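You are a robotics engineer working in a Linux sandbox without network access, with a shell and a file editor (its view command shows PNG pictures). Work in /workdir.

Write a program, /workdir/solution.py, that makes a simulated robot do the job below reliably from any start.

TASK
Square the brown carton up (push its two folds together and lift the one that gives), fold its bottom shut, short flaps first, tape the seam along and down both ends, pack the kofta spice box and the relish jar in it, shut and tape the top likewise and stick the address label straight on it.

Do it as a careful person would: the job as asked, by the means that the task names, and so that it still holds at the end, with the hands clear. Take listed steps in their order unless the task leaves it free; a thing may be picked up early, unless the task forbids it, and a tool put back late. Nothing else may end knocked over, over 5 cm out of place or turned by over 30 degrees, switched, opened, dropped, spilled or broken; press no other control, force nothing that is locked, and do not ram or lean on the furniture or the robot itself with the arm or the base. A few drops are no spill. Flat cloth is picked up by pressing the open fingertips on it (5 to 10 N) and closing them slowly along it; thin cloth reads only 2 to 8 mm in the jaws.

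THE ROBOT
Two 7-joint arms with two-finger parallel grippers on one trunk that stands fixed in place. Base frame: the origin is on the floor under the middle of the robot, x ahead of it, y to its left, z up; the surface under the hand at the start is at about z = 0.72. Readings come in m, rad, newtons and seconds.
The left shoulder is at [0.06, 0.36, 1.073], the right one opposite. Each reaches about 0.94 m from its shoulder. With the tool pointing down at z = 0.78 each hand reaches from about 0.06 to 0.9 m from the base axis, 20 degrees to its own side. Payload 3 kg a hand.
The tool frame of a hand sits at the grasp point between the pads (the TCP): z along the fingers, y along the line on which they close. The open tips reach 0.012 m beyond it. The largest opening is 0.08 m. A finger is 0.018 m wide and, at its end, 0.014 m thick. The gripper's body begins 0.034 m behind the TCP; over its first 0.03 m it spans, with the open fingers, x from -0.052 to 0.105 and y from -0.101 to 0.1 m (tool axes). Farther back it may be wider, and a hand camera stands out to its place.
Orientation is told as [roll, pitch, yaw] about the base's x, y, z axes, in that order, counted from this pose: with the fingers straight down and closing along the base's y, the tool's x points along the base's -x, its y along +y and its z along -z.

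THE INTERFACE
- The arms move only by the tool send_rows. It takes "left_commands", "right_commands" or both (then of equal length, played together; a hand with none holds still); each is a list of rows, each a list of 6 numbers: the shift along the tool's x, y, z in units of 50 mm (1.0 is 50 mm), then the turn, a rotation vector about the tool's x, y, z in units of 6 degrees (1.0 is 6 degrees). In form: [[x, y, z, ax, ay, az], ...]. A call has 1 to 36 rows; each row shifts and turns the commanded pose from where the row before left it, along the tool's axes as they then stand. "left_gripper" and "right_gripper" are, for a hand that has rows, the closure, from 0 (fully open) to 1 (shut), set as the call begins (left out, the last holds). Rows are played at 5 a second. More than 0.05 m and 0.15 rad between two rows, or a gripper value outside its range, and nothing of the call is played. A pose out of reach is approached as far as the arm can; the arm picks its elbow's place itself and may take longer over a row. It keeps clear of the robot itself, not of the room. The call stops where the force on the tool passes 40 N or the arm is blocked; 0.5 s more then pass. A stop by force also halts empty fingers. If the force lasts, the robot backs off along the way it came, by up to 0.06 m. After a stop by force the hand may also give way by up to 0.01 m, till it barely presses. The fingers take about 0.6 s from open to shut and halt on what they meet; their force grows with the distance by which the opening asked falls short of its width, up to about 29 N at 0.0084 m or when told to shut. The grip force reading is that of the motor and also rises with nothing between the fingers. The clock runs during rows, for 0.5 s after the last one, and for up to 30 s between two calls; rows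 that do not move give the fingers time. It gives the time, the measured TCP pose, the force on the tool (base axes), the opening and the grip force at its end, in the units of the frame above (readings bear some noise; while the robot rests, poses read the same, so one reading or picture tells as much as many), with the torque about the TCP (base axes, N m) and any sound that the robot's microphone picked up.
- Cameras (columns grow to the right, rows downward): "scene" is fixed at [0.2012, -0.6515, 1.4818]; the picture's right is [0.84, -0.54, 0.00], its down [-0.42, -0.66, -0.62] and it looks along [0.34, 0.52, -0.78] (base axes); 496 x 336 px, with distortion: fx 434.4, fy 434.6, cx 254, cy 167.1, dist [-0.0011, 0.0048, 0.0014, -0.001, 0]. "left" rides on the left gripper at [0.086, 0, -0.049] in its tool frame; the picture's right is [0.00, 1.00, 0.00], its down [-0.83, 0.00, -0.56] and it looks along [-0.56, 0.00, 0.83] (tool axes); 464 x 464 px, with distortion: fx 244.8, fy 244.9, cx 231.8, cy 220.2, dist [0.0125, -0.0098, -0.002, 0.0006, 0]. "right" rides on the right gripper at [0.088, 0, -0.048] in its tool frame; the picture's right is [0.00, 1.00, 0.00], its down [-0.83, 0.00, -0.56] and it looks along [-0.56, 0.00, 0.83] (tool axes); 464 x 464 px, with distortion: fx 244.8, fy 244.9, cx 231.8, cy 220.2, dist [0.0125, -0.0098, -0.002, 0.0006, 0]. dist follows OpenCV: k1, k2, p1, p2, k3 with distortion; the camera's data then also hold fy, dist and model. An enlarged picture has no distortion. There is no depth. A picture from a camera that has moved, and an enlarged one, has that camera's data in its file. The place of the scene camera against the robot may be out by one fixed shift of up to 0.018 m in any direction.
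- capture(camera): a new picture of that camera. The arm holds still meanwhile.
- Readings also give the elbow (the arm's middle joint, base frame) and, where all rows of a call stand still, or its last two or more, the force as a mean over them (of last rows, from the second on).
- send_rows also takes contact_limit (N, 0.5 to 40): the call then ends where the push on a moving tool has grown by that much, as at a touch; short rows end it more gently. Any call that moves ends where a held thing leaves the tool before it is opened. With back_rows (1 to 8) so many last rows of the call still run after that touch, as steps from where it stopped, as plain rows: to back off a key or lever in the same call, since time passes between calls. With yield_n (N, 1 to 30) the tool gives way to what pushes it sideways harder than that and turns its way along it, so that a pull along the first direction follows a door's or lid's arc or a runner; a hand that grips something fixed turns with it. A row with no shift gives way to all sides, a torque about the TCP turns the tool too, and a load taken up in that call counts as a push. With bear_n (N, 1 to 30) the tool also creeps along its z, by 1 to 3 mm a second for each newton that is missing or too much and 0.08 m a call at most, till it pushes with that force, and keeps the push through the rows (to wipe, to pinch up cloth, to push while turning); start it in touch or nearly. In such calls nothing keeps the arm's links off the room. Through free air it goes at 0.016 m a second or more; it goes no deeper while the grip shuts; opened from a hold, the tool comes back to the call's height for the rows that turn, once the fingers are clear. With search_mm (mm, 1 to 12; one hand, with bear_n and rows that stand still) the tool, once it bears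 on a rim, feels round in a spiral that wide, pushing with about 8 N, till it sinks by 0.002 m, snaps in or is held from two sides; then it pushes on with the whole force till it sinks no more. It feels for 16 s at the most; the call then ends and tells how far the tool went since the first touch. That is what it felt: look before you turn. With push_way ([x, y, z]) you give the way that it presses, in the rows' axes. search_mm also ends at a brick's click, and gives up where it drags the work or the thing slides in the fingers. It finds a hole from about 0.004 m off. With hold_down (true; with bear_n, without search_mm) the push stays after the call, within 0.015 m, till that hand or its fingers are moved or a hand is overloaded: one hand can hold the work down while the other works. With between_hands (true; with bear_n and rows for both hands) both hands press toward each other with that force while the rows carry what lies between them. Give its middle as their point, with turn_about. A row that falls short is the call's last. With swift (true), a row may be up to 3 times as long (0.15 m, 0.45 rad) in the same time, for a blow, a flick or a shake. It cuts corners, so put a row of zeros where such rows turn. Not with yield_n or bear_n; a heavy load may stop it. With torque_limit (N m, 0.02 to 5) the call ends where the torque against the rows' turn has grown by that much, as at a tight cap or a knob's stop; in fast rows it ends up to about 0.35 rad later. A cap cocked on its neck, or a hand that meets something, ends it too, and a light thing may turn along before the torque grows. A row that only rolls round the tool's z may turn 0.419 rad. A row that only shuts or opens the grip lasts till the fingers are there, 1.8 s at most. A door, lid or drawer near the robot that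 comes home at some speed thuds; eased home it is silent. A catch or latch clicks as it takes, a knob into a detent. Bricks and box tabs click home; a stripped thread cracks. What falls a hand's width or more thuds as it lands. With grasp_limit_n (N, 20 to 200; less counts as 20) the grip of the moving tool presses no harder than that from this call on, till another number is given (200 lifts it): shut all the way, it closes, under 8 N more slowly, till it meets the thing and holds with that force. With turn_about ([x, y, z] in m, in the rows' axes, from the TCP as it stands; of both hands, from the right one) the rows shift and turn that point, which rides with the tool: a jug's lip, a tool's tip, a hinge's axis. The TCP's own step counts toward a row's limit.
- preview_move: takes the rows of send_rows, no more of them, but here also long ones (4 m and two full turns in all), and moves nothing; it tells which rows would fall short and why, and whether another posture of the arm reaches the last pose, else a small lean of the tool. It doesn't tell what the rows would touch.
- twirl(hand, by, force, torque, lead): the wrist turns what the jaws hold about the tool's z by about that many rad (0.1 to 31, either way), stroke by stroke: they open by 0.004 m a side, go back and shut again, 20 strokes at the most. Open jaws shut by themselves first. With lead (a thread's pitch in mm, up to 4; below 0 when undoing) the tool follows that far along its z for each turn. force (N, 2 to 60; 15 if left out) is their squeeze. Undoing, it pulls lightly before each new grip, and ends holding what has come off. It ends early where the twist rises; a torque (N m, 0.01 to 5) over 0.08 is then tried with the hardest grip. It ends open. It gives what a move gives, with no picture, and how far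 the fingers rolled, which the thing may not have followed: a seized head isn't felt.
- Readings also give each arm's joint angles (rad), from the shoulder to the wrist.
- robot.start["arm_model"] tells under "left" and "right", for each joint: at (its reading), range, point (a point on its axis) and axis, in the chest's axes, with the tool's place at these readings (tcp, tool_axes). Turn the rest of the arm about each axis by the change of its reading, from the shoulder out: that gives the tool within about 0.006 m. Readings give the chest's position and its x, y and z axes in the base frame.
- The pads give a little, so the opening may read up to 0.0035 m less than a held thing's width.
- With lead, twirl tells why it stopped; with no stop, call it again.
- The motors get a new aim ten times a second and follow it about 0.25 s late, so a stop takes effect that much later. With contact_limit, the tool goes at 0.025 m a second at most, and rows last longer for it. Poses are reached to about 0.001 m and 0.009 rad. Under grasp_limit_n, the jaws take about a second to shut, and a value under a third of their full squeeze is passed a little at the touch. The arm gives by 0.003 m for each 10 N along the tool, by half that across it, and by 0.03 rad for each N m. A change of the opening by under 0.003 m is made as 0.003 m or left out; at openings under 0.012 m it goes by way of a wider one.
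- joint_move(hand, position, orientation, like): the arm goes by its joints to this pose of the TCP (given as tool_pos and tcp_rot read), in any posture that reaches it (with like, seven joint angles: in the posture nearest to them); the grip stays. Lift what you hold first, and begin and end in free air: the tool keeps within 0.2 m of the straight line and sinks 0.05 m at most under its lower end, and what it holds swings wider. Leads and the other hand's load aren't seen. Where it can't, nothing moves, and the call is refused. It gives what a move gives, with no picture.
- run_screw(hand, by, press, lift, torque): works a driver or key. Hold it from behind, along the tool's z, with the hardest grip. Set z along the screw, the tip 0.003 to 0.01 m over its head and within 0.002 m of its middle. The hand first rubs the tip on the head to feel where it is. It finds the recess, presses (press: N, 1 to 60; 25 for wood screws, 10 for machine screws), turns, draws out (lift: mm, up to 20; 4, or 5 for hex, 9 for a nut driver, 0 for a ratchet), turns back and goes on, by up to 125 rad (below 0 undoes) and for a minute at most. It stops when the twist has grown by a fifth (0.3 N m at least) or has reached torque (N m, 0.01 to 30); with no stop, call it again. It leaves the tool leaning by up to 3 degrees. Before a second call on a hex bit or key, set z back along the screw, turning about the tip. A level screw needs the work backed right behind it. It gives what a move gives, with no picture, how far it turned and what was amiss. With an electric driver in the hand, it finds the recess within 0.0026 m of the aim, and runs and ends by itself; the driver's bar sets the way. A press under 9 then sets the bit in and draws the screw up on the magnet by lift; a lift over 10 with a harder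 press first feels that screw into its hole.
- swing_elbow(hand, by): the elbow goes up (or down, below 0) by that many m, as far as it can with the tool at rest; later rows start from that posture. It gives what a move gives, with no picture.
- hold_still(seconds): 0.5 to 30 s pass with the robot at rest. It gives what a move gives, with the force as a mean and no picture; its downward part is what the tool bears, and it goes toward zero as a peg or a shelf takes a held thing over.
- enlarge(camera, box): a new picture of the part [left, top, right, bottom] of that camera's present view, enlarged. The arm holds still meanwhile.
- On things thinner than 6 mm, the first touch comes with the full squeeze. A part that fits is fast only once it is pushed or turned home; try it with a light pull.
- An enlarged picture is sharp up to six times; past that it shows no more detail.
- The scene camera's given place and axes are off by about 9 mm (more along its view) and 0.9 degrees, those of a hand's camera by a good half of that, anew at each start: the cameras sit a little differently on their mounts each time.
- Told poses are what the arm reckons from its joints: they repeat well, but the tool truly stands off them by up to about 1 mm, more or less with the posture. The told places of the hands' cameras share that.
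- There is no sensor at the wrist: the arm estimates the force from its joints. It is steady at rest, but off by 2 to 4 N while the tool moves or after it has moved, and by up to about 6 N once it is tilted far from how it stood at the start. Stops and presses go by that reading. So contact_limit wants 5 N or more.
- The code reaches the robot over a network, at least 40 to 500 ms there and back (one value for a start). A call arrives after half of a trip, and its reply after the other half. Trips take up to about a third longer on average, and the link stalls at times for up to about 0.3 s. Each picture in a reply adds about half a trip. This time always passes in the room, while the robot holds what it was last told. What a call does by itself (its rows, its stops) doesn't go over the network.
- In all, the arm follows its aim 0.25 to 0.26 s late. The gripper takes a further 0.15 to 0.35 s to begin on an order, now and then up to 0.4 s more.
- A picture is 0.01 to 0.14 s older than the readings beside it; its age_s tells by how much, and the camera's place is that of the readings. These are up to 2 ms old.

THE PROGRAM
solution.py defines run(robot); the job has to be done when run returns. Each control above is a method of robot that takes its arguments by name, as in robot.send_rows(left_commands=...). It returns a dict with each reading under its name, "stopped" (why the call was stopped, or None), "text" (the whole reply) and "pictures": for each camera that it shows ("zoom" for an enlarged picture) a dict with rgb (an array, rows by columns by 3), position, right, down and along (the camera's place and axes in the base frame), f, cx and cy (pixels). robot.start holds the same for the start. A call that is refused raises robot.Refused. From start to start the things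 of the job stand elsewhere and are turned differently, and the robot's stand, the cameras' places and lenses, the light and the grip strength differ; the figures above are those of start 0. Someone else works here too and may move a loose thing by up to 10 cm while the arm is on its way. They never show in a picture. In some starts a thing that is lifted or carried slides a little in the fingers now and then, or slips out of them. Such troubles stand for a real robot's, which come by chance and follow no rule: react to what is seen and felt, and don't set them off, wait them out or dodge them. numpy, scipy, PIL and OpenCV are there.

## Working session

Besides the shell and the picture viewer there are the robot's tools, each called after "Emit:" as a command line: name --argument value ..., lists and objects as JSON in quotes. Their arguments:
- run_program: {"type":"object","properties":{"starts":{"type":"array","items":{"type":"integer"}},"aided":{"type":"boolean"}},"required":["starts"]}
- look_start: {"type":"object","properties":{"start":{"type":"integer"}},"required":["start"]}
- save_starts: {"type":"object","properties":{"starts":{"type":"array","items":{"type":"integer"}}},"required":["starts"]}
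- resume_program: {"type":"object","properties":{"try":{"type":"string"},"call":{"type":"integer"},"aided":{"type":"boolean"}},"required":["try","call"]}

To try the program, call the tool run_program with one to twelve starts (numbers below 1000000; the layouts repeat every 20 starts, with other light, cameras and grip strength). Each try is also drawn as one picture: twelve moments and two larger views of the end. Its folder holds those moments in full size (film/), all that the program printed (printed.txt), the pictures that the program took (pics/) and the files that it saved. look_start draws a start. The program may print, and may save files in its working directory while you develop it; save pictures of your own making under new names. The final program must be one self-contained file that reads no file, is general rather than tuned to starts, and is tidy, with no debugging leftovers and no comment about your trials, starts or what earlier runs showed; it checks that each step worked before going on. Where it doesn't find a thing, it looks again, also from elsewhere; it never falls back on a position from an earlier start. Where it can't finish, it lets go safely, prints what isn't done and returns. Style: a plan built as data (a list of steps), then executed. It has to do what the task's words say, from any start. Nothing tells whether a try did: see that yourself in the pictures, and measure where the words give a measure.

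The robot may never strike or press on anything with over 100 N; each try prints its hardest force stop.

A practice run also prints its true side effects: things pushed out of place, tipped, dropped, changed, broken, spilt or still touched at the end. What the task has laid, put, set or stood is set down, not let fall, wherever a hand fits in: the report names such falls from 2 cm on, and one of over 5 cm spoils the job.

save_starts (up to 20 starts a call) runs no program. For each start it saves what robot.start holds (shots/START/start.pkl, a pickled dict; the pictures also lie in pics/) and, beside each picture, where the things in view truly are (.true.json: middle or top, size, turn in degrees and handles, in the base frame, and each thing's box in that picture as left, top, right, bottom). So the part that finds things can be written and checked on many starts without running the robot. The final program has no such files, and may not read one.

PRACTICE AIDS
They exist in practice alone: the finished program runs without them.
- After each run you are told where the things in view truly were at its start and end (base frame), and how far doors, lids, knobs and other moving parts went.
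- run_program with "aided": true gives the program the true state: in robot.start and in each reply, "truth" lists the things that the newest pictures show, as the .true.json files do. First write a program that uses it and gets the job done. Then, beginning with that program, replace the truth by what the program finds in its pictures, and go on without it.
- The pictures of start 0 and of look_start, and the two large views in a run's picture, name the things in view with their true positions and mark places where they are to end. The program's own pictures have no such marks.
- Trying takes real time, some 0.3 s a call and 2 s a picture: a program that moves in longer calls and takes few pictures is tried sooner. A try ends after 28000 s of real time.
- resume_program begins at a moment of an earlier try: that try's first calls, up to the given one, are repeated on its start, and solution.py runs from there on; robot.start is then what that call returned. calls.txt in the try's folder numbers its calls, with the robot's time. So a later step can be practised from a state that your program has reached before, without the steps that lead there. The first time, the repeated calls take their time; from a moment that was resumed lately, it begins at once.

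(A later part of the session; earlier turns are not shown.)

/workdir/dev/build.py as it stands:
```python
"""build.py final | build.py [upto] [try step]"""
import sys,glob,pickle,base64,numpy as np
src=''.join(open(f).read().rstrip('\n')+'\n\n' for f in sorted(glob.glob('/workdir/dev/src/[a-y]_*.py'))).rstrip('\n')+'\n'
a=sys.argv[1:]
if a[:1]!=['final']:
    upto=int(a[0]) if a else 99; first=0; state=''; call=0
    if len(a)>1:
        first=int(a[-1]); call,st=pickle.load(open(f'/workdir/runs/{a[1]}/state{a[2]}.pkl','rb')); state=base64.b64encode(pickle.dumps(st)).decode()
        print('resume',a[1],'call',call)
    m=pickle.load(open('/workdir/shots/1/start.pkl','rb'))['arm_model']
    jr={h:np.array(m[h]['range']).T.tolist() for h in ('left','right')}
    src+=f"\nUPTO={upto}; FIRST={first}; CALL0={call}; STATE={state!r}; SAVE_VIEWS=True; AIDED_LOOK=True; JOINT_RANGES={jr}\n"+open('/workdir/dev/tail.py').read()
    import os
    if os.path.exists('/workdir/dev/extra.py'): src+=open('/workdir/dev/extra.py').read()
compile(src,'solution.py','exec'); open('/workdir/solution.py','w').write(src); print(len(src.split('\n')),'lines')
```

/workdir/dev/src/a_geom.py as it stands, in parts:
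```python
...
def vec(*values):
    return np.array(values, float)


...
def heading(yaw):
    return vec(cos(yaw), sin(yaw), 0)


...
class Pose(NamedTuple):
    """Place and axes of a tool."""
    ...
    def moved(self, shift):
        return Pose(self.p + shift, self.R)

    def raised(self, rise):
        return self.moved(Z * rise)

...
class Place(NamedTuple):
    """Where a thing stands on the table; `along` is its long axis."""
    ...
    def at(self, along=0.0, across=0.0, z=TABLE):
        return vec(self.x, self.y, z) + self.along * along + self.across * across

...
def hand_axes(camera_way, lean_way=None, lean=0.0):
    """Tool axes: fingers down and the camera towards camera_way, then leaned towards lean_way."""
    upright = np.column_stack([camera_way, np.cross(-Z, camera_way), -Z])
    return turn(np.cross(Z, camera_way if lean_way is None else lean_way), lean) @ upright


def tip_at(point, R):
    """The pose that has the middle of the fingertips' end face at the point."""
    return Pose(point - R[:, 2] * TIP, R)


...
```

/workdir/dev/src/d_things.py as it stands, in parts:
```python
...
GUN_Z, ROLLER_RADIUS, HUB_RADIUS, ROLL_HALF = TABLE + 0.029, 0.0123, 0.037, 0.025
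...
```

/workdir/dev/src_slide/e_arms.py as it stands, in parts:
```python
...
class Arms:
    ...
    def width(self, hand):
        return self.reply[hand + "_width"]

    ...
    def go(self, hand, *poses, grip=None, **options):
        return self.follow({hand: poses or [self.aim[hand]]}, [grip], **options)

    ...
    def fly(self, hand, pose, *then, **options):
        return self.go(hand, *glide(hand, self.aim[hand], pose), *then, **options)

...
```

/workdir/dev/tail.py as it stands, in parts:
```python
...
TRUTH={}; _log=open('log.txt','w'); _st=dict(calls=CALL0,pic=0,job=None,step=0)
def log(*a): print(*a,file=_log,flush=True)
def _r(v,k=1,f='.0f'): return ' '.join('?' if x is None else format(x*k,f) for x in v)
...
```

View /tmp/m.png

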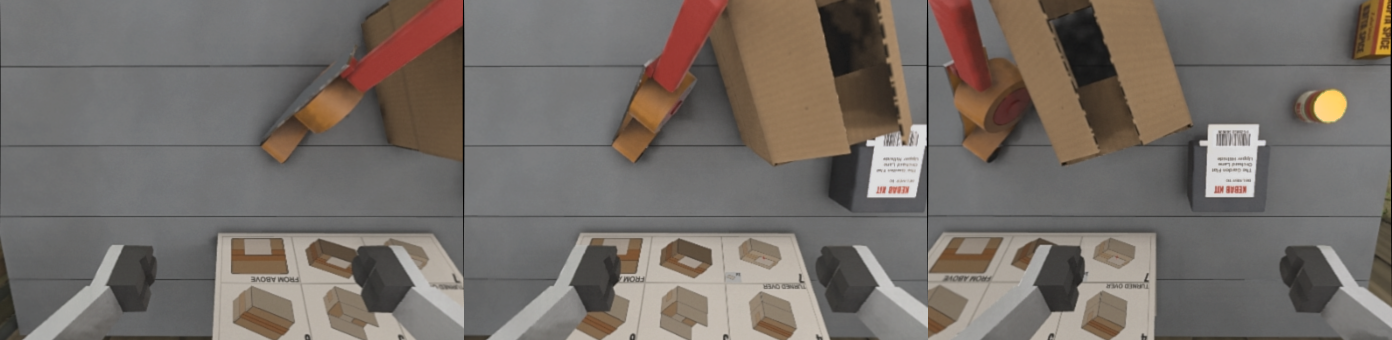

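```bash
cd /workdir/dev; cat > extra.py <<'E'
def retrieve_gun(job):
    arms=job.arms; job.gun_home=job.gun_home or job.places['gun']
    def G():
        arms.robot.capture(camera='scene'); g=TRUTH['red tape gun']; return Place(*g['centre'][:2],g['yaw']),g
    arms.fly('right',Pose(vec(.6,-.45,.95),hand_axes(heading(-70))))
    for k,(al,ac,bear,step,grip,dy) in enumerate(((.036,0,12,.012,1,-.05),(.036,.02,12,.012,1,-.05),(.036,0,7,.012,1,-.05),(.036,0,12,.012,1,.05),(.036,0,12,.012,.8,-.05),(.036,0,12,.012,1,.05),(.036,0,None,.012,1,-.05),(.036,0,12,.012,1,.05),(.036,.012,8,.012,.8,-.05))):
        p,g=G(); touch=tip_at(p.at(al,ac,GUN_Z+ROLL_HALF),hand_axes(heading(-70)))
        try:
            arms.go('right',touch.raised(.06),touch.raised(.015),grip=grip,rest=3)
            arms.go('right',touch.raised(-.015),step=.005,contact_limit=8)
            arms.go('right',arms.aim['right'].moved(Y*dy-Z*(0 if bear else .003)),step=step,**({'bear_n':bear} if bear else {})); r='ok'
        except Trouble as e: r='STOP'
        w=arms.width('right'); f=arms.reply['right_wrist_force']
        arms.go('right',arms.aim['right'].raised(.06))
        q,g=G(); log('EXP',k,al,ac,bear,grip,dy,r,f'w{w*1000:.0f}',_r(f),_r(q.at()-p.at(),1000),q.yaw,g['tilt'])
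    raise KeyError('end')
E
python build.py 19 140_start348 18_296 18
```

```text
resume 140_start348 call 296
2344 lines
```

Emit:
resume_program --try "140_start348" --call 296 --aided true

```text
start 348: the program ran to its end; ended at 739 s after 59 calls; force stops 0; side effects: none; picture: runs/141_start348/film.png
truly, at the start (base frame, m): brown carton middle [0.51, -0.131, 0.722], turned -108.0 degrees; kofta spice box middle [0.389, 0.166, 0.74], turned -67.0 degrees; brown carton inside top [0.468, -0.117, 0.798], turned -108.0 degrees; relish jar middle [0.53, 0.296, 0.752], turned -72.0 degrees; address label middle [0.543, 0.103, 0.795], turned -83.0 degrees; leaflet middle [0.821, -0.133, 0.853], turned -88.0 degrees; brown carton left top flap middle [0.602, -0.124, 0.728], turned to 0.0 degrees (shut 90.0, open 0.0); brown carton front top flap middle [0.594, -0.159, 0.722], turned to 0.0 degrees (shut 90.0, open 0.0); brown carton back top flap middle [0.548, -0.301, 0.731], turned to 0.0 degrees (shut 90.0, open 0.0); brown carton left wall middle [0.521, -0.098, 0.728], turned to 2.0 degrees (shut 90.0, open 0.0); label feeder middle [0.569, 0.106, 0.757], turned -83.0 degrees; brown carton right top flap middle [0.533, -0.333, 0.724], turned to -0.0 degrees (shut 90.0, open 0.0); brown carton back wall middle [0.463, -0.274, 0.731], turned to 178.0 degrees (shut 90.0, open 0.0); brown carton right wall middle [0.452, -0.307, 0.724], turned to 2.0 degrees (shut 90.0, open 0.0); brown carton left bottom flap middle [0.44, -0.071, 0.728], turned to 0.0 degrees (shut 90.0, open 0.0); brown carton front bottom flap middle [0.426, -0.103, 0.722], turned to 0.0 degrees (shut 90.0, open 0.0)
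truly, at the end (base frame, m): brown carton middle [0.434, -0.156, 0.772], turned 30.0 degrees; kofta spice box middle [0.461, -0.196, 0.743], turned 120.0 degrees; relish jar middle [0.496, -0.263, 0.755], turned -132.0 degrees; address label middle [0.543, 0.103, 0.795], turned -83.0 degrees; red tape gun middle [0.731, -0.473, 0.747], turned -145.0 degrees; brown carton back wall middle [0.514, -0.288, 0.772], turned to 91.3 degrees (shut 90.0, open 0.0); brown carton back top flap middle [0.499, -0.263, 0.848], turned to 48.8 degrees (shut 90.0, open 0.0); brown carton back bottom flap middle [0.495, -0.255, 0.722], turned to 90.0 degrees (shut 90.0, open 0.0); brown carton right wall middle [0.571, -0.167, 0.772], turned to 88.7 degrees (shut 90.0, open 0.0); brown carton right bottom flap middle [0.538, -0.186, 0.725], turned to 89.7 degrees (shut 90.0, open 0.0); brown carton left top flap middle [0.41, -0.258, 0.821], turned to 87.8 degrees (shut 90.0, open 0.0); label feeder middle [0.569, 0.106, 0.757], turned -83.0 degrees; brown carton left bottom flap middle [0.41, -0.258, 0.725], turned to 89.7 degrees (shut 90.0, open 0.0); brown carton left wall middle [0.377, -0.278, 0.772], turned to 88.7 degrees (shut 90.0, open 0.0); brown carton front top flap middle [0.449, -0.181, 0.848], turned to 48.4 degrees (shut 90.0, open 0.0); leaflet middle [0.87, -0.126, 0.853], turned -76.0 degrees
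truly, parts that move: brown carton left top flap turns from 90 (shut) to 0 (open) degrees: 0 at the start, 0 to 119.9 on the way, 87.8 at the end; brown carton front top flap turns from 90 (shut) to 0 (open) degrees: 0 at the start, -98.6 to 90 on the way, 48.4 at the end; brown carton back top flap turns from 90 (shut) to 0 (open) degrees: 0 at the start, -99.6 to 90.5 on the way, 48.8 at the end; brown carton left wall turns from 90 (shut) to 0 (open) degrees: 2 at the start, 2 to 135 on the way, 88.7 at the end; brown carton right top flap turns from 90 (shut) to 0 (open) degrees: -0 at the start, -0 to 121 on the way, 87.9 at the end; brown carton back wall turns from 90 (shut) to 0 (open) degrees: 178 at the start, 45 to 178 on the way, 91.3 at the end; brown carton right wall turns from 90 (shut) to 0 (open) degrees: 2 at the start, 2 to 135 on the way, 88.7 at the end; brown carton left bottom flap turns from 90 (shut) to 0 (open) degrees: 0 at the start, 0 to 112.5 on the way, 89.7 at the end
CRASH KeyError('end')
```

```bash
cd /workdir/dev; grep "^EXP" ../runs/141_start348/log.txt
```

```text
EXP 0 0.036 0 12 1 -0.05 ok w0 3 4 14 10 -46 0 -152.0 176
EXP 1 0.036 0.02 12 1 -0.05 ok w0 2 4 15 2 -42 0 -152.0 176
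EXP 2 0.036 0 7 1 -0.05 ok w0 1 1 7 9 -40 0 -149.0 176
EXP 3 0.036 0 12 1 0.05 ok w0 2 -3 11 11 47 0 -151.0 176
EXP 4 0.036 0 12 0.8 -0.05 ok w16 2 5 14 8 -45 0 -149.0 176
EXP 5 0.036 0 12 1 0.05 ok w0 1 -7 11 9 48 0 -150.0 176
EXP 6 0.036 0 None 1 -0.05 ok w0 2 1 2 3 -17 0 -140.0 176
EXP 7 0.036 0 12 1 0.05 ok w0 2 -5 12 7 44 0 -146.0 176
EXP 8 0.036 0.012 8 0.8 -0.05 ok w16 0 2 6 9 -45 0 -145.0 176
```

```bash
cd /workdir/dev; ls; wc -l src/*; cat src/n_fallen.py; cat extra.py
```

```text
base.py
build.py
c2.py
cast.py
coll.py
dry.py
e1.py
e10.py
e11.py
e12.py
e13.py
e14.py
e15.py
e16.py
e17.py
e18.py
e19.py
e2.py
e20.py
e21.py
e22.py
e23.py
e24.py
e25.py
e26.py
e27.py
e28.py
e29.py
e3.py
e30.py
e31.py
e32.py
e33.py
e34.py
e35.py
e36.py
e37.py
e38.py
e39.py
e4.py
e40.py
e41.py
e42.py
e43.py
e44.py
e45.py
e46.py
e5.py
e6.py
e7.py
e8.py
e9.py
ed.py
ext.py
extra.py
final_103.txt
final_110.txt
final_119.txt
final_123.txt
g_data.py
gl.sh
k1.py
k10.py
k11.py
k12.py
k13.py
k14.py
k2.py
k20.py
k3.py
k4.py
k5.py
k6.py
k7.py
k8.py
k9.py
kin.py
lay.py
lays.py
leaf.py
lg.sh
lib.py
mkx.sh
mont.py
o2.py
ortho.py
sm.py
spots.pkl
src
src_recovery
src_slide
sub.py
t1.py
t2.py
t_ev.py
t_ev2.py
t_ev3.py
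t_ev4.py
t_flap.py
t_grey.py
t_gun.py
t_h.py
t_h2.py
t_h3.py
t_j5.py
t_jar.py
t_over.py
t_peel.py
t_spots.py
t_spots2.py
t_sq.py
t_stand.py
t_tape.py
t_tape2.py
t_true.py
t_white.py
tail.py
v1.py
v2.py
v3.py
v4.py
v5.py
v6.py
v7.py
v8.py
v9.py
x1.py
x_data.txt
x_drop.txt
x_drop2.txt
x_head.py
x_last.txt
x_over.txt
x_stop.txt
   199 src/a_geom.py
   255 src/c_view.py
   297 src/d_things.py
   132 src/e_arms.py
   278 src/f_poses.py
   173 src/h_scene.py
   182 src/j_room.py
   137 src/k_erect.py
   162 src/m_close.py
   104 src/n_fallen.py
   121 src/p_pack.py
   131 src/y_plan.py
  2171 total

# ---------------------------------------------------------------- if the gun has slipped from the fingers

def points_ahead(place):
    return -50 < wrap(place.yaw) < 80


def look_for_gun(job, near):
    """How and where the gun lies, from three views round about the point."""
    job.arms.rise()
    views = [job.look_from("right", viewpoint(near + vec(-0.09, aside, 0.45), near + Y * aside, 0)) for aside in (-0.2, 0, 0.2)]
    for view in views:
        view.hide(job.blocks_besides("carton", "leaflet", "label"))
    return find_fallen_gun(views, [face for block in job.blocks_besides() for face in block.faces()])


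def drag_gun(job, lie, place):
    """Drags the gun under the fingertips into the open, at first along the leaflet. Returns where to."""
    arms, home, blocks, sideways = job.arms, job.gun_home, job.blocks_besides(), job.places["leaflet"].across

    def openness(point):
        room = min(block.distance(point + Z * 0.05) for block in blocks)
        return min(room - 0.24, job.table_margin(point) - 0.19, 0) - 0.2 * np.linalg.norm(point - home.at())

    def room(touch):
        poses = [touch.moved(shift) for shift in (*np.linspace(0, corner, 12), *np.linspace(corner, way, 6))]
        return min(reach_margin("right", poses), clearance(hand_points(poses), blocks),
                   clearance(hand_points([touch.raised(0.008)]), blocks_of(lie, place)))

    goal = max((job.rightward(Place(home.x + ahead, home.y), aside).at()
                for ahead, aside in product(np.arange(-1, 7) * 0.025, np.arange(-6, 3) * 0.025)), key=openness)
    way = goal - place.at(GUN_ROLL[0])
    corner = sideways * (way @ sideways)
    if lie == ON_EDGE:                                           # by the handle, or it would roll
        spots, slope = [place.at(-back, 0, TABLE + 0.079 - back * 0.325) for back in (0.07, 0.09, 0.11)], turn(place.across, -15)
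    else:
        spots, slope = [place.at(GUN_ROLL[0], 0, GUN_Z + ROLL_HALF)], np.eye(3)
    touch = max((tip_at(spot, slope @ hand_axes(heading(yaw))) for spot in spots for yaw in range(0, 360, 10)), key=room)
    require(room(touch) > -0.025, "the right hand can't get at the gun")
    arms.fly("right", touch.at_height(1.03), touch.raised(0.1), grip=1)
    require(arms.go("right", touch.raised(-0.015), step=0.005, contact_limit=8), "the gun doesn't lie as it seemed")
    arms.go("right", arms.aim["right"].moved(corner), arms.aim["right"].moved(way), step=0.012, bear_n=12)
    return goal


@contextmanager
def handle_pinched(job, *grasps):
    """Holds the gun's handle in the grasp that has the most room; afterwards, lets go and draws the fingers back."""
    arms = job.arms
    grasp, margin = best_grasp(job, "gun", "right", grasps)
    require(margin > -0.008, "the right hand can't get at the gun's handle")
    arms.fly("right", grasp.at_height(1.03), grasp.raised(0.07), grip=0.2)
    require(not arms.go("right", grasp, rest=1, contact_limit=12), "the hand met something on its way down to the gun")
    try:
        arms.go("right", grip=1, rest=4)
        require(arms.width("right") > 0.015, "the gun's handle is not between the fingers")
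        yield grasp
    finally:
        arms.go("right", grip=0.2, rest=4)
        arms.go("right", arms.aim["right"].moved(arms.aim["right"].R[:, 2] * -0.06), step=0.015)


def tip_gun_over(job, place):
    """Tips the gun that stands on edge past its balance, so that it settles on its plate."""
    grasps = [Pose(place.at(-0.07, 0, TABLE + 0.046), hand_axes(place.along * end, -place.along, 22)) for end in (1, -1)]
    rim = place.at(0, -0.028)
    with handle_pinched(job, *grasps) as grasp:
        turns = [turn(place.along, angle) for angle in (10, 20, 30, 40)]
        job.arms.go("right", *[Pose(rim + T @ (grasp.p - rim), T @ grasp.R) for T in turns], spin=4, rest=1)


def turn_gun_back(job, place):
    """Lifts the overturned gun by its handle's end, swings it through under the hand and lays it down the other way up."""
    arms, angles = job.arms, np.linspace(0, 65, 9)
    lifting, laying = [upending(place, -1, angle) for angle in angles], [upending(job.gun_home, 1, angle) for angle in angles]
    with handle_pinched(job, lifting[0]):
        arms.go("right", *lifting, lifting[-1].raised(0.06), step=0.02)
        arms.fly("right", laying[-1].raised(0.06), step=0.02, spin=5, rest=2)
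        arms.go("right", *laying[::-1], step=0.015, rest=1)


def swing_gun_round(job, place):
    """Takes the gun with the hand the other way round, and turns it just over the table till it points away from the robot."""
    with handle_pinched(job, Pose(moving_grasps("gun", place)[0].p, hand_axes(place.along))) as grasp:
        turned = Pose(grasp.p, hand_axes(heading(-30)))
        job.arms.go("right", grasp.raised(0.003), *glide("right", grasp.raised(0.003), turned.raised(0.003)), turned, spin=6, rest=1)


def retrieve_gun(job):
    """Finds the gun after a mishap; if it has fallen badly, brings it to where and how it can be taken."""
    job.gun_home = job.gun_home or job.rightward(job.places["gun"], -job.gun_aside)
    with suppress(Trouble):
        place = job.seek("gun")
        if points_ahead(place) and best_grasp(job, "gun", "right", moving_grasps("gun", place))[1] > 0:
            return
        del job.shapes["gun"]
    spot = drag_gun(job, *look_for_gun(job, job.carton.at(0.11, -0.16)))
    for _ in range(4):
        lie, place = look_for_gun(job, spot)
        if lie == ON_PLATE and points_ahead(place):
            job.note("gun", place)
            return job.find_carton()
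        {ON_EDGE: tip_gun_over, OVERTURNED: turn_gun_back, ON_PLATE: swing_gun_round}[lie](job, place)
    raise Trouble("the gun can't be laid as it should lie")
def retrieve_gun(job):
    arms=job.arms; job.gun_home=job.gun_home or job.places['gun']
    def G():
        arms.robot.capture(camera='scene'); g=TRUTH['red tape gun']; return Place(*g['centre'][:2],g['yaw']),g
    arms.fly('right',Pose(vec(.6,-.45,.95),hand_axes(heading(-70))))
    for k,(al,ac,bear,step,grip,dy) in enumerate(((.036,0,12,.012,1,-.05),(.036,.02,12,.012,1,-.05),(.036,0,7,.012,1,-.05),(.036,0,12,.012,1,.05),(.036,0,12,.012,.8,-.05),(.036,0,12,.012,1,.05),(.036,0,None,.012,1,-.05),(.036,0,12,.012,1,.05),(.036,.012,8,.012,.8,-.05))):
        p,g=G(); touch=tip_at(p.at(al,ac,GUN_Z+ROLL_HALF),hand_axes(heading(-70)))
        try:
            arms.go('right',touch.raised(.06),touch.raised(.015),grip=grip,rest=3)
            arms.go('right',touch.raised(-.015),step=.005,contact_limit=8)
            arms.go('right',arms.aim['right'].moved(Y*dy-Z*(0 if bear else .003)),step=step,**({'bear_n':bear} if bear else {})); r='ok'
        except Trouble as e: r='STOP'
        w=arms.width('right'); f=arms.reply['right_wrist_force']
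        arms.go('right',arms.aim['right'].raised(.06))
        q,g=G(); log('EXP',k,al,ac,bear,grip,dy,r,f'w{w*1000:.0f}',_r(f),_r(q.at()-p.at(),1000),q.yaw,g['tilt'])
    raise KeyError('end')
```

```bash
cd /workdir/dev; cat src/e_arms.py; cat src/f_poses.py
```

```text
# ---------------------------------------------------------------- the arms

CAMERA = Pose(vec(0.087, 0, -0.0485), turn(Y, -34.26) @ turn(Z, 90))      # in tool axes


def viewpoint(eye, target, yaw):
    """The hand pose that puts its camera at the eye, looking at the target."""
    along = unit(target - eye)
    right = unit(heading(yaw + 90) - along * (heading(yaw + 90) @ along))
    R = np.column_stack([right, np.cross(along, right), along]) @ CAMERA.R.T
    return Pose(eye - R @ CAMERA.p, R)


def twist_and_lean(hand, pose):
    """A pose's yaw, counted within the wrist's range, and the lean that comes on top of it."""
    axis = np.cross(-Z, pose.R[:, 2])
    lean = axis * np.arctan2(np.linalg.norm(axis), -pose.R[2, 2]) / max(np.linalg.norm(axis), 1e-9)
    middle = yaw_of(pose.p - SHOULDER[hand]) + (45 if hand == "right" else -45)
    yaw = middle + wrap(yaw_of(-Rotation.from_rotvec(-lean).apply(pose.R[:, 0])) - middle)
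    return yaw, turn(Z, -yaw) @ lean


def within_reach(hand, pose):
    arm = pose.wrist - SHOULDER[hand]
    return pose.moved(-unit(arm) * max(0, np.linalg.norm(arm) - 0.775))


def glide(hand, start, end, count=8):
    """Poses from start to end that turn the wrist the way round that it can go."""
    (yaw0, lean0), (yaw1, lean1) = twist_and_lean(hand, start), twist_and_lean(hand, end)
    poses = [Pose(start.p + (end.p - start.p) * t, turn(Z, yaw0 + (yaw1 - yaw0) * t)
                  @ Rotation.from_rotvec(lean0 + (lean1 - lean0) * t).as_matrix() @ FINGERS_DOWN)
             for t in np.arange(1, count) / count]
    return [within_reach(hand, pose) for pose in poses] + [end]


class Arms:
    """Sends the hands along poses and keeps their latest readings."""

    def __init__(self, robot):
        self.robot, self.reply, self.heard = robot, robot.start, ""
        self.aim = {hand: self.pose(hand) for hand in HANDS}

    def pose(self, hand):
        R = Rotation.from_euler("xyz", self.reply[hand + "_tcp_rot"]).as_matrix() @ FINGERS_DOWN
        return Pose(vec(*self.reply[hand + "_tool_pos"]), R)

    def width(self, hand):
        return self.reply[hand + "_width"]

    def order(self, control, **arguments):
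        try:
            self.reply = getattr(self.robot, control)(**arguments)
        except self.robot.Refused as refusal:
            self.aim = {hand: self.pose(hand) for hand in HANDS}
            raise Trouble(str(refusal)) from None

    def rows_for(self, paths, step, spin):
        rows = {hand: [] for hand in paths}
        for ends in zip(*paths.values()):
            legs = [(end.p - self.aim[hand].p, Rotation.from_matrix(self.aim[hand].R.T @ end.R).as_rotvec(degrees=True))
                    for hand, end in zip(paths, ends)]
            count = int(max(max(np.linalg.norm(shift) / step, np.linalg.norm(twist) / spin) for shift, twist in legs)) + 1
            for hand, end, (shift, twist) in zip(paths, ends, legs):
                for k in range(count):
                    R = self.aim[hand].R @ Rotation.from_rotvec(twist * k / count, degrees=True).as_matrix()
                    rows[hand].append(np.concatenate([R.T @ shift / 0.05, twist / 6]) / count)
                self.aim[hand] = end
        return rows

    def follow(self, paths, grips, step=0.048, spin=8.4, rest=0, **options):
        """Plays the hands' paths together. True if a touch that was asked for ended them."""
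        rows = {hand: np.array(own + [np.zeros(6)] * rest) for hand, own in self.rows_for(paths, step, spin).items()}
        options.update({hand + "_gripper": grip for hand, grip in zip(paths, grips) if grip is not None})
        for first in range(0, max(map(len, rows.values())), 36):
            commands = {hand + "_commands": own[first:first + 36].tolist() for hand, own in rows.items()}
            self.order("send_rows", **commands, **options)
            lines = self.reply["text"].splitlines()
            self.heard += " ".join(line for line in lines if line.startswith("heard"))
            fault = self.reply["stopped"] or next((line for line in lines if "out of reach" in line), None)
            if fault:
                self.aim.update({hand: self.pose(hand) for hand in paths})
                if "as much as was asked" in fault:
                    return True
                raise Trouble(fault)
        return False

    def go(self, hand, *poses, grip=None, **options):
        return self.follow({hand: poses or [self.aim[hand]]}, [grip], **options)

    def go_both(self, *pairs, grips=(None, None), **options):
        """Each pair is a pose for the left hand and one for the right; None keeps a hand where it is."""
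        paths = {hand: [self.aim[hand]] for hand in HANDS}
        for pair in pairs:
            for hand, pose in zip(HANDS, pair):
                paths[hand].append(paths[hand][-1] if pose is None else pose)
        return self.follow({hand: path[1:] for hand, path in paths.items()}, grips, **options)

    def fly(self, hand, pose, *then, **options):
        return self.go(hand, *glide(hand, self.aim[hand], pose), *then, **options)

    def fly_both(self, pair, *then, **options):
        glides = [glide(hand, self.aim[hand], pose) for hand, pose in zip(HANDS, pair)]
        return self.go_both(*zip(*glides), *then, **options)

    def rise(self, *hands, height=1.03, **options):
        """Takes the hands (or both) straight up to the height, if they are under it."""
        low = [hand for hand in hands or HANDS if self.aim[hand].p[2] < height - 0.001]
        if low:
            self.follow({hand: [self.aim[hand].at_height(height)] for hand in low}, (), **options)

    def settle(self, hand):
        """Rows are steps from the robot's own aim; with the hand at rest in free air, this one is brought in line with it."""
        if np.linalg.norm(self.pose(hand).p - self.aim[hand].p) > 0.0018:
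            self.aim[hand] = Pose(self.pose(hand).p, self.aim[hand].R)

    def twist(self, hand):
        """How far the upper arm is twisted, which happens bit by bit as the hand travels."""
        return abs(np.degrees(self.reply[hand + "_joint angles"][2]))

    def lift_elbow(self, hand, height):
        with suppress(Trouble):
            self.order("swing_elbow", hand=hand, by=height)

    def take_posture(self, hand, pose, joints):
        angles = Rotation.from_matrix(pose.R @ FINGERS_DOWN).as_euler("xyz")
        self.order("joint_move", hand=hand, position=pose.p.tolist(), orientation=angles.tolist(), like=joints)
        self.aim[hand] = self.pose(hand)

    def picture(self, hand):
        return self.robot.capture(camera=hand)["pictures"][hand]

# ---------------------------------------------------------------- where the hands go

DRIFT = 0.068                                                 # how far the carton slides while it is squared
ASKEW = turn(Y, -14)                                          # keeps the left wrist off the right shoulder as it lifts the carton
GUN_ASIDE = (0.0, 0.02, 0.04, 0.06, 0.08)                     # how far the gun may give way while the carton is turned over
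GUN_GRIP = Pose(vec(-0.032, -0.0172, -0.003), FINGERS_DOWN)   # the hand, in the gun's axes


def pitched(way, pitch):
    """Tool axes with the fingers pointing that way and down by the pitch, one above the other."""
    return hand_axes(np.cross(Z, way), -way, 90 - pitch)


def squaring(base, angle, push, lift=0.0):
    """The fingertips at the two folds of the carton, which lies on a wall at `base` and is opened by the angle."""
    behind = CARD * sin(angle)
    if angle > 45:                                               # the rising wall must miss the left gripper
        behind = max(behind, 0.038 + CARD * sin(angle) - (0.059 - CARD * cos(angle)) * cos(angle) / sin(angle))
    low = np.interp(angle, (15, 30, 50), (0.003, 0.0045, 0.006))
    left = base.at(push - LENGTH / 2 - behind, 0, TABLE + low)
    right = base.at(LENGTH / 2 + WIDTH * cos(angle) - push, 0, TABLE + CARD + WIDTH * sin(angle) + lift)
    return [Pose(point - R @ vec(-0.009, 0, TIP), R)
            for point, R in ((left, hand_axes(-base.along, lean=5)), (right, hand_axes(base.along, lean=4)))]


def drifted(flat, angle):
    """The carton is slid to the right as it opens, so that it has room to lean over to the left."""
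    return flat.shifted(np.interp(angle, (30, 50, 90), (0, 0.04, 0.085)))


def roof_pinch(lying, shear, pitch):
    """The left hand round the edge of the lying carton's uppermost bottom flap."""
    edge = lying.at(WIDTH * cos(shear), -HEIGHT / 2 - FLAP, TABLE + 1.5 * CARD + WIDTH * sin(shear))
    R = pitched(lying.across, pitch)
    return Pose(edge + R @ vec(0, 0.011, 0.011), R @ ASKEW)


def down_to_roof(lying, shear):
    """The way there, steep at first."""
    return [roof_pinch(lying, shear, pitch).moved(Z * up - lying.across * back)
            for pitch, up, back in ((72, 0.13, 0.02), (64, 0.03, 0.016), (54, 0.006, 0.012), (48, 0, 0))]


def lifted_by_roof(pinch, lying):
    """The way up from there, on which the carton swings round to hang."""
    return [Pose(pinch.p + (Z + lying.across * 0.6) * rise, pitched(lying.across, pitch) @ ASKEW)
            for rise, pitch in ((0.08, 48), (0.12, 55), (0.15, 75), (0.15, 90))]


def stood_down(place, tilt=0.0):
    """The left hand when the carton that hangs from it, askew and tilted, has its lowest edge where it is to stand."""
    pinch = Flap.of(place.shifted(0.02), RIM_INVERTED, LEFT_SIDE).pinch(-1)
    wall = place.across * 2 * SIDE + Z * (RIM_INVERTED - TABLE)
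    return Pose(pinch.p + turn(place.along, tilt) @ wall - wall, pinch.R @ ASKEW)


def astride_corners(carton, shear, gap=0.0):
    """Both hands, a little open, each with its fingertips round a sharp corner of the inverted carton."""
    poses = []
    for side in (-1, 1):
        out, lean_way = heading(carton.yaw + 38) * side, heading(carton.yaw + 12) * side
        corner = carton.at(side * (END + SIDE * cos(shear)), side * SIDE * sin(shear), RIM_INVERTED - 0.03)
        poses.append(tip_at(corner + out * (gap - 0.005), hand_axes(out, lean_way, 47)))
    return poses


class Flap(NamedTuple):
    """An upper flap: the middle of its hinge, the way out of the carton and how far it is folded in."""
    hinge: np.ndarray
    out: np.ndarray
    angle: float

    @classmethod
    def of(cls, carton, rim, which, angle=0.0):
        out, short = heading(carton.yaw + 90 * (which - 1)), which in (FAR_END, NEAR_END)
        return cls(carton.at(z=rim - SHORT_DROP * short) + out * (END_HINGE if short else SIDE_HINGE), out, angle)

    def pinch(self, camera_side):
        """The fingers round the middle of the flap's edge."""
        way, _ = flap_ways(self.out, self.angle)
        return Pose(self.hinge + way * (FLAP - 0.011), hand_axes(np.cross(self.out, Z) * camera_side, -self.out, self.angle))

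    def on_edge(self, angle, R, push=0.0015):
        """The fingertips' end face on the flap's edge."""
        way, _ = flap_ways(self.out, angle)
        return tip_at(self.hinge + way * FLAP + self.out * CARD / 2 + R[:, 2] * push, R)

    def on_face(self, angle, radius, R, face=1, gap=0.0):
        """A fingertip on the flap's outer (1) or inner (-1) face."""
        way, normal = flap_ways(self.out, angle)
        return touching(self.hinge + way * radius + face * normal * (CARD / 2 + gap), face * normal, R)

    def beside_edge(self, angle, gap=0.0):
        """The side of the nearly upright fingers against the flap's edge."""
        way, _ = flap_ways(self.out, angle)
        return Pose(self.hinge + way * FLAP + self.out * (0.011 + gap), hand_axes(self.out, lean=8))


def gun_on(carton, rim, along, up, pitch):
    """The right hand when the gun's roller is at that place over the seam, its handle raised by the pitch."""
    nose = carton.along * cos(pitch) - Z * sin(pitch)
    axes = np.column_stack([nose, np.cross(-carton.across, nose), -carton.across])
    return Pose(carton.at(along, 0, rim + up) + axes @ (GUN_GRIP.p - GUN_ROLLER), axes @ GUN_GRIP.R)


def astride_seam(carton, rim, along):
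    """The left hand with one open finger on each long flap."""
    return Pose(carton.at(along, 0, rim + 0.006), hand_axes(carton.along * np.sign(along)))


def label_pinch(label, back=0.0):
    """The left hand round the label's overhanging end, or that far short of it."""
    return tip_at(label.at(0.017 - LABEL_LENGTH / 2 - back, 0, LABEL_Z), pitched(label.along, 40))


def label_held(carton, along, up, pitch):
    """The left hand with the label's near end at that place over the lid."""
    return tip_at(carton.at(along, LABEL_ACROSS, LID + up), pitched(carton.along, pitch))


def gun_blocks(hand):
    """The gun in the hand, as boxes."""
    axes = hand.R @ GUN_GRIP.R.T
    origin = hand.p - axes @ GUN_GRIP.p - axes @ (Z * GUN_Z)
    return [Block(origin + axes @ b.centre, axes @ b.axes, b.half) for b in blocks_of("gun", Place(0, 0))]


def skimming(start, end):
    """The way from one pose of the hand to another on which the gun stays low; until it hangs, too low for its nose to droop."""
    poses = glide("right", start, end, 12)
    gaps = [np.interp(-pose.R[2, 2], (cos(70), cos(40)), (0.04, 0.003)) for pose in poses]
    lowest = [min(block.points(1)[:, 2].min() for block in gun_blocks(pose)) for pose in poses]
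    return [pose.raised(TABLE + gap - z) for pose, gap, z in zip(poses, gaps, lowest)]


def upending(place, side, angle):
    """The hand on the end of the gun's handle, raised about the nose by the angle; the gun lies on its plate (1) or its roll (-1)."""
    grip = place.at(0.153 - 0.285 * cos(angle), side * GUN_GRIP.p[1], GUN_Z - 0.007 + 0.285 * sin(angle))
    return Pose(grip, hand_axes(-place.along * side, -place.along, np.interp(angle, (30, 65), (0, 45))))


def squeezing(pivot, roll, push):
    """Both hands, nearly level, pressing on the long walls at the pivot (a place and its height)."""
    place, z = pivot
    up = turn(place.across, roll) @ Z
    relief = max(15, place.yaw - 7) * roll / 90                  # keeps the left wrist off the end of its range
    poses = []
    for out, slant in ((place.across, 8 + relief), (-place.across, 8)):
        fingers = -out * cos(slant) - up * sin(slant)
        camera = up * cos(slant) - out * sin(slant)
        R = np.column_stack([camera, np.cross(fingers, camera), fingers])
        poses.append(tip_at(place.at(z=z) + out * (SIDE - push + 0.009 * abs(sin(slant))), R))
    return poses


def quarter_turn(start, end, corner, push=0.006):
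    """The squeezed carton turned by 90 degrees, its lowest edge (along, below the pivot) just over the table."""
    pairs = [squeezing(start, -90, push)]
    for angle in np.linspace(0, 90, 16):
        place = Place(*(vec(*start[0]) + (vec(*end[0]) - start[0]) * angle / 90))
        pairs.append(squeezing((place, TABLE + 0.013 + corner[0] * sin(angle) + corner[1] * cos(angle)), angle - 90, push))
    return pairs + [squeezing(end, 0, push)]


def flip_turns(carton, goal):
    """Start, end and lowest edge of the two quarter turns that bring the inverted carton upright at the goal."""
    midway = goal._replace(yaw=min(goal.yaw, 12))
    return [((carton.shifted(-0.035), TABLE + 0.13), (midway.shifted(0.04), TABLE + END + 0.035), (END + 0.035, 0.13)),
            ((midway.shifted(0.002), TABLE + END + 0.02), (goal.shifted(0.02), TABLE + 0.087), (0.087, END + 0.02))]


def moving_grasps(name, place):
    """Ways to take a thing off the table, the plainest first."""
    if name == "gun":
        return [Pose(place.at(z=GUN_Z) + place.axes @ GUN_GRIP.p, place.axes @ GUN_GRIP.R)]
    if name == "jar":
        return [Pose(place.at(z=TABLE + 0.055), hand_axes(heading(yaw))) for yaw in range(0, 360, 20)]
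    return [Pose(place.at(along * end, 0, TABLE + 0.037), hand_axes(place.along * end, lean=lean))
            for along, lean in ((0, 0), (-0.015, 0), (0.015, 0), (-0.02, -25), (0.02, 15)) for end in (1, -1)]


def packing_grasp(name, place, camera_way, floor=0.0):
    """The hand on the jar or the box, leaning so that it can reach the carton's floor."""
    ahead, z, lean = (0.0, 0.052, 34) if name == "jar" else (0.005, 0.033, 34)
    return Pose(place.at(z=TABLE + floor + z) + camera_way * ahead, hand_axes(camera_way, lean=-lean))


def packing_grasps(name, place):
    ways = [heading(yaw) for yaw in range(0, 360, 20)] if name == "jar" else [place.along, -place.along]
    return [packing_grasp(name, place, way) for way in ways]


# ---------------------------------------------------------------- room to work in

@lru_cache
def hand_shape(opening):
    return np.concatenate([block.points() for block in hand_blocks(Pose(np.zeros(3), np.eye(3)), opening)])


def hand_points(poses, opening=0.0):
    return np.concatenate([pose.p + hand_shape(opening) @ pose.R.T for pose in poses])


def face_points(faces):
    u, v = np.reshape(np.meshgrid(*[np.linspace(0, 1, 14)] * 2), (2, -1, 1))
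    return np.concatenate([face[0] + u * (face[1] - face[0]) + v * (face[3] - face[0]) for face in faces])


def underside(*clouds):
    """The lowest of the points over each bit of the table."""
    points = np.concatenate(clouds)
    points = points[np.argsort(points[:, 2])]
    _, first = np.unique(np.floor(points[:, :2] / 0.012) @ (1, 1000), return_index=True)
    return points[first]


def placed(points, place):
    return place.at(z=0) + points @ place.axes.T


def clearance(points, blocks):
    """The least gap between the points and the blocks, up to 0.05."""
    low, high = points.min(0), points.max(0)
    near = [b for b in blocks if np.linalg.norm(b.centre - np.clip(b.centre, low, high)) < np.linalg.norm(b.half) + 0.05]
    return min([0.05] + [block.distance(points).min() for block in near])


def reach_margin(hand, poses):
    """How far the poses stay within the arm's reach, the wrist's turn and clear of the other arm's shoulder."""
    margins = []
    for pose in poses:
        stretch = np.linalg.norm(pose.wrist - SHOULDER[hand])
        twist = twist_and_lean(hand, pose)[0] - yaw_of(pose.p - SHOULDER[hand]) - (45 if hand == "right" else -45)
        margins += [stretch - 0.3, 0.775 - stretch, (155 - abs(twist)) / 1000,
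                    np.linalg.norm(pose.wrist - SHOULDER[hand] * (1, -1, 1)) - 0.2]
    return min(margins)


def sheet_room(*places):
    """The flat carton at those places, counted as thick so that an overlap with anything shows in full."""
    points = underside(*[face_points(lying_faces(place)) for place in places])
    return np.concatenate([points, points + Z * 0.022])


def corners_between(start, goal):
    """Where the flat carton turns the corner if it is slid first lengthwise, or first crosswise."""
    along, across, _ = (goal.at() - start.at()) @ start.axes
    return start.shifted(along), start.shifted(0, across)


def squaring_room():
    """What the hands and the carton sweep through while it is squared and stood up, in the flat carton's axes."""
    flat = Place(0, 0)
    lying = flat.shifted(DRIFT)
    hands = [pose for angle in (2, 15, 30, 50, 90) for pose in squaring(drifted(flat, angle), angle, -0.01)]
    return np.concatenate([sheet_room(flat), underside(hand_points(hands + down_to_roof(lying, 88), 0.056),
                                                       face_points(lying_faces((*lying, 110)) + lying_faces((*lying, 137))))])


def standing_room():
    """The same while it is stood down, hanging askew, and turned."""
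    return underside(*[face_points(standing_faces((*place, *OPEN), RIM_INVERTED))
                       for place in ((0, 0, 0, 72), (0, 0.015, 0, 97), (0, 0, -35, 90))])


def taping_extremes(carton, rim):
    return [gun_on(carton, rim, *way) for way in ((0.14, -0.06, 84), (-0.133, 0, 40), (-0.133, -0.06, 58))]


def working_room(yaw):
    """The same for all that is done to the carton at its working place, which has that yaw."""
    carton = Place(0, 0, yaw)
    hands = [pose for turning in flip_turns(carton, carton) for pair in quarter_turn(*turning, -0.015)[1::4] for pose in pair]
    guns = taping_extremes(carton, RIM_UPRIGHT)
    return underside(hand_points(hands, 0.048), hand_points(guns, 0.022),
                     face_points(standing_faces((*carton, 90, *OPEN), RIM_INVERTED)),
                     *[block.points() for pose in guns for block in gun_blocks(pose)])
```

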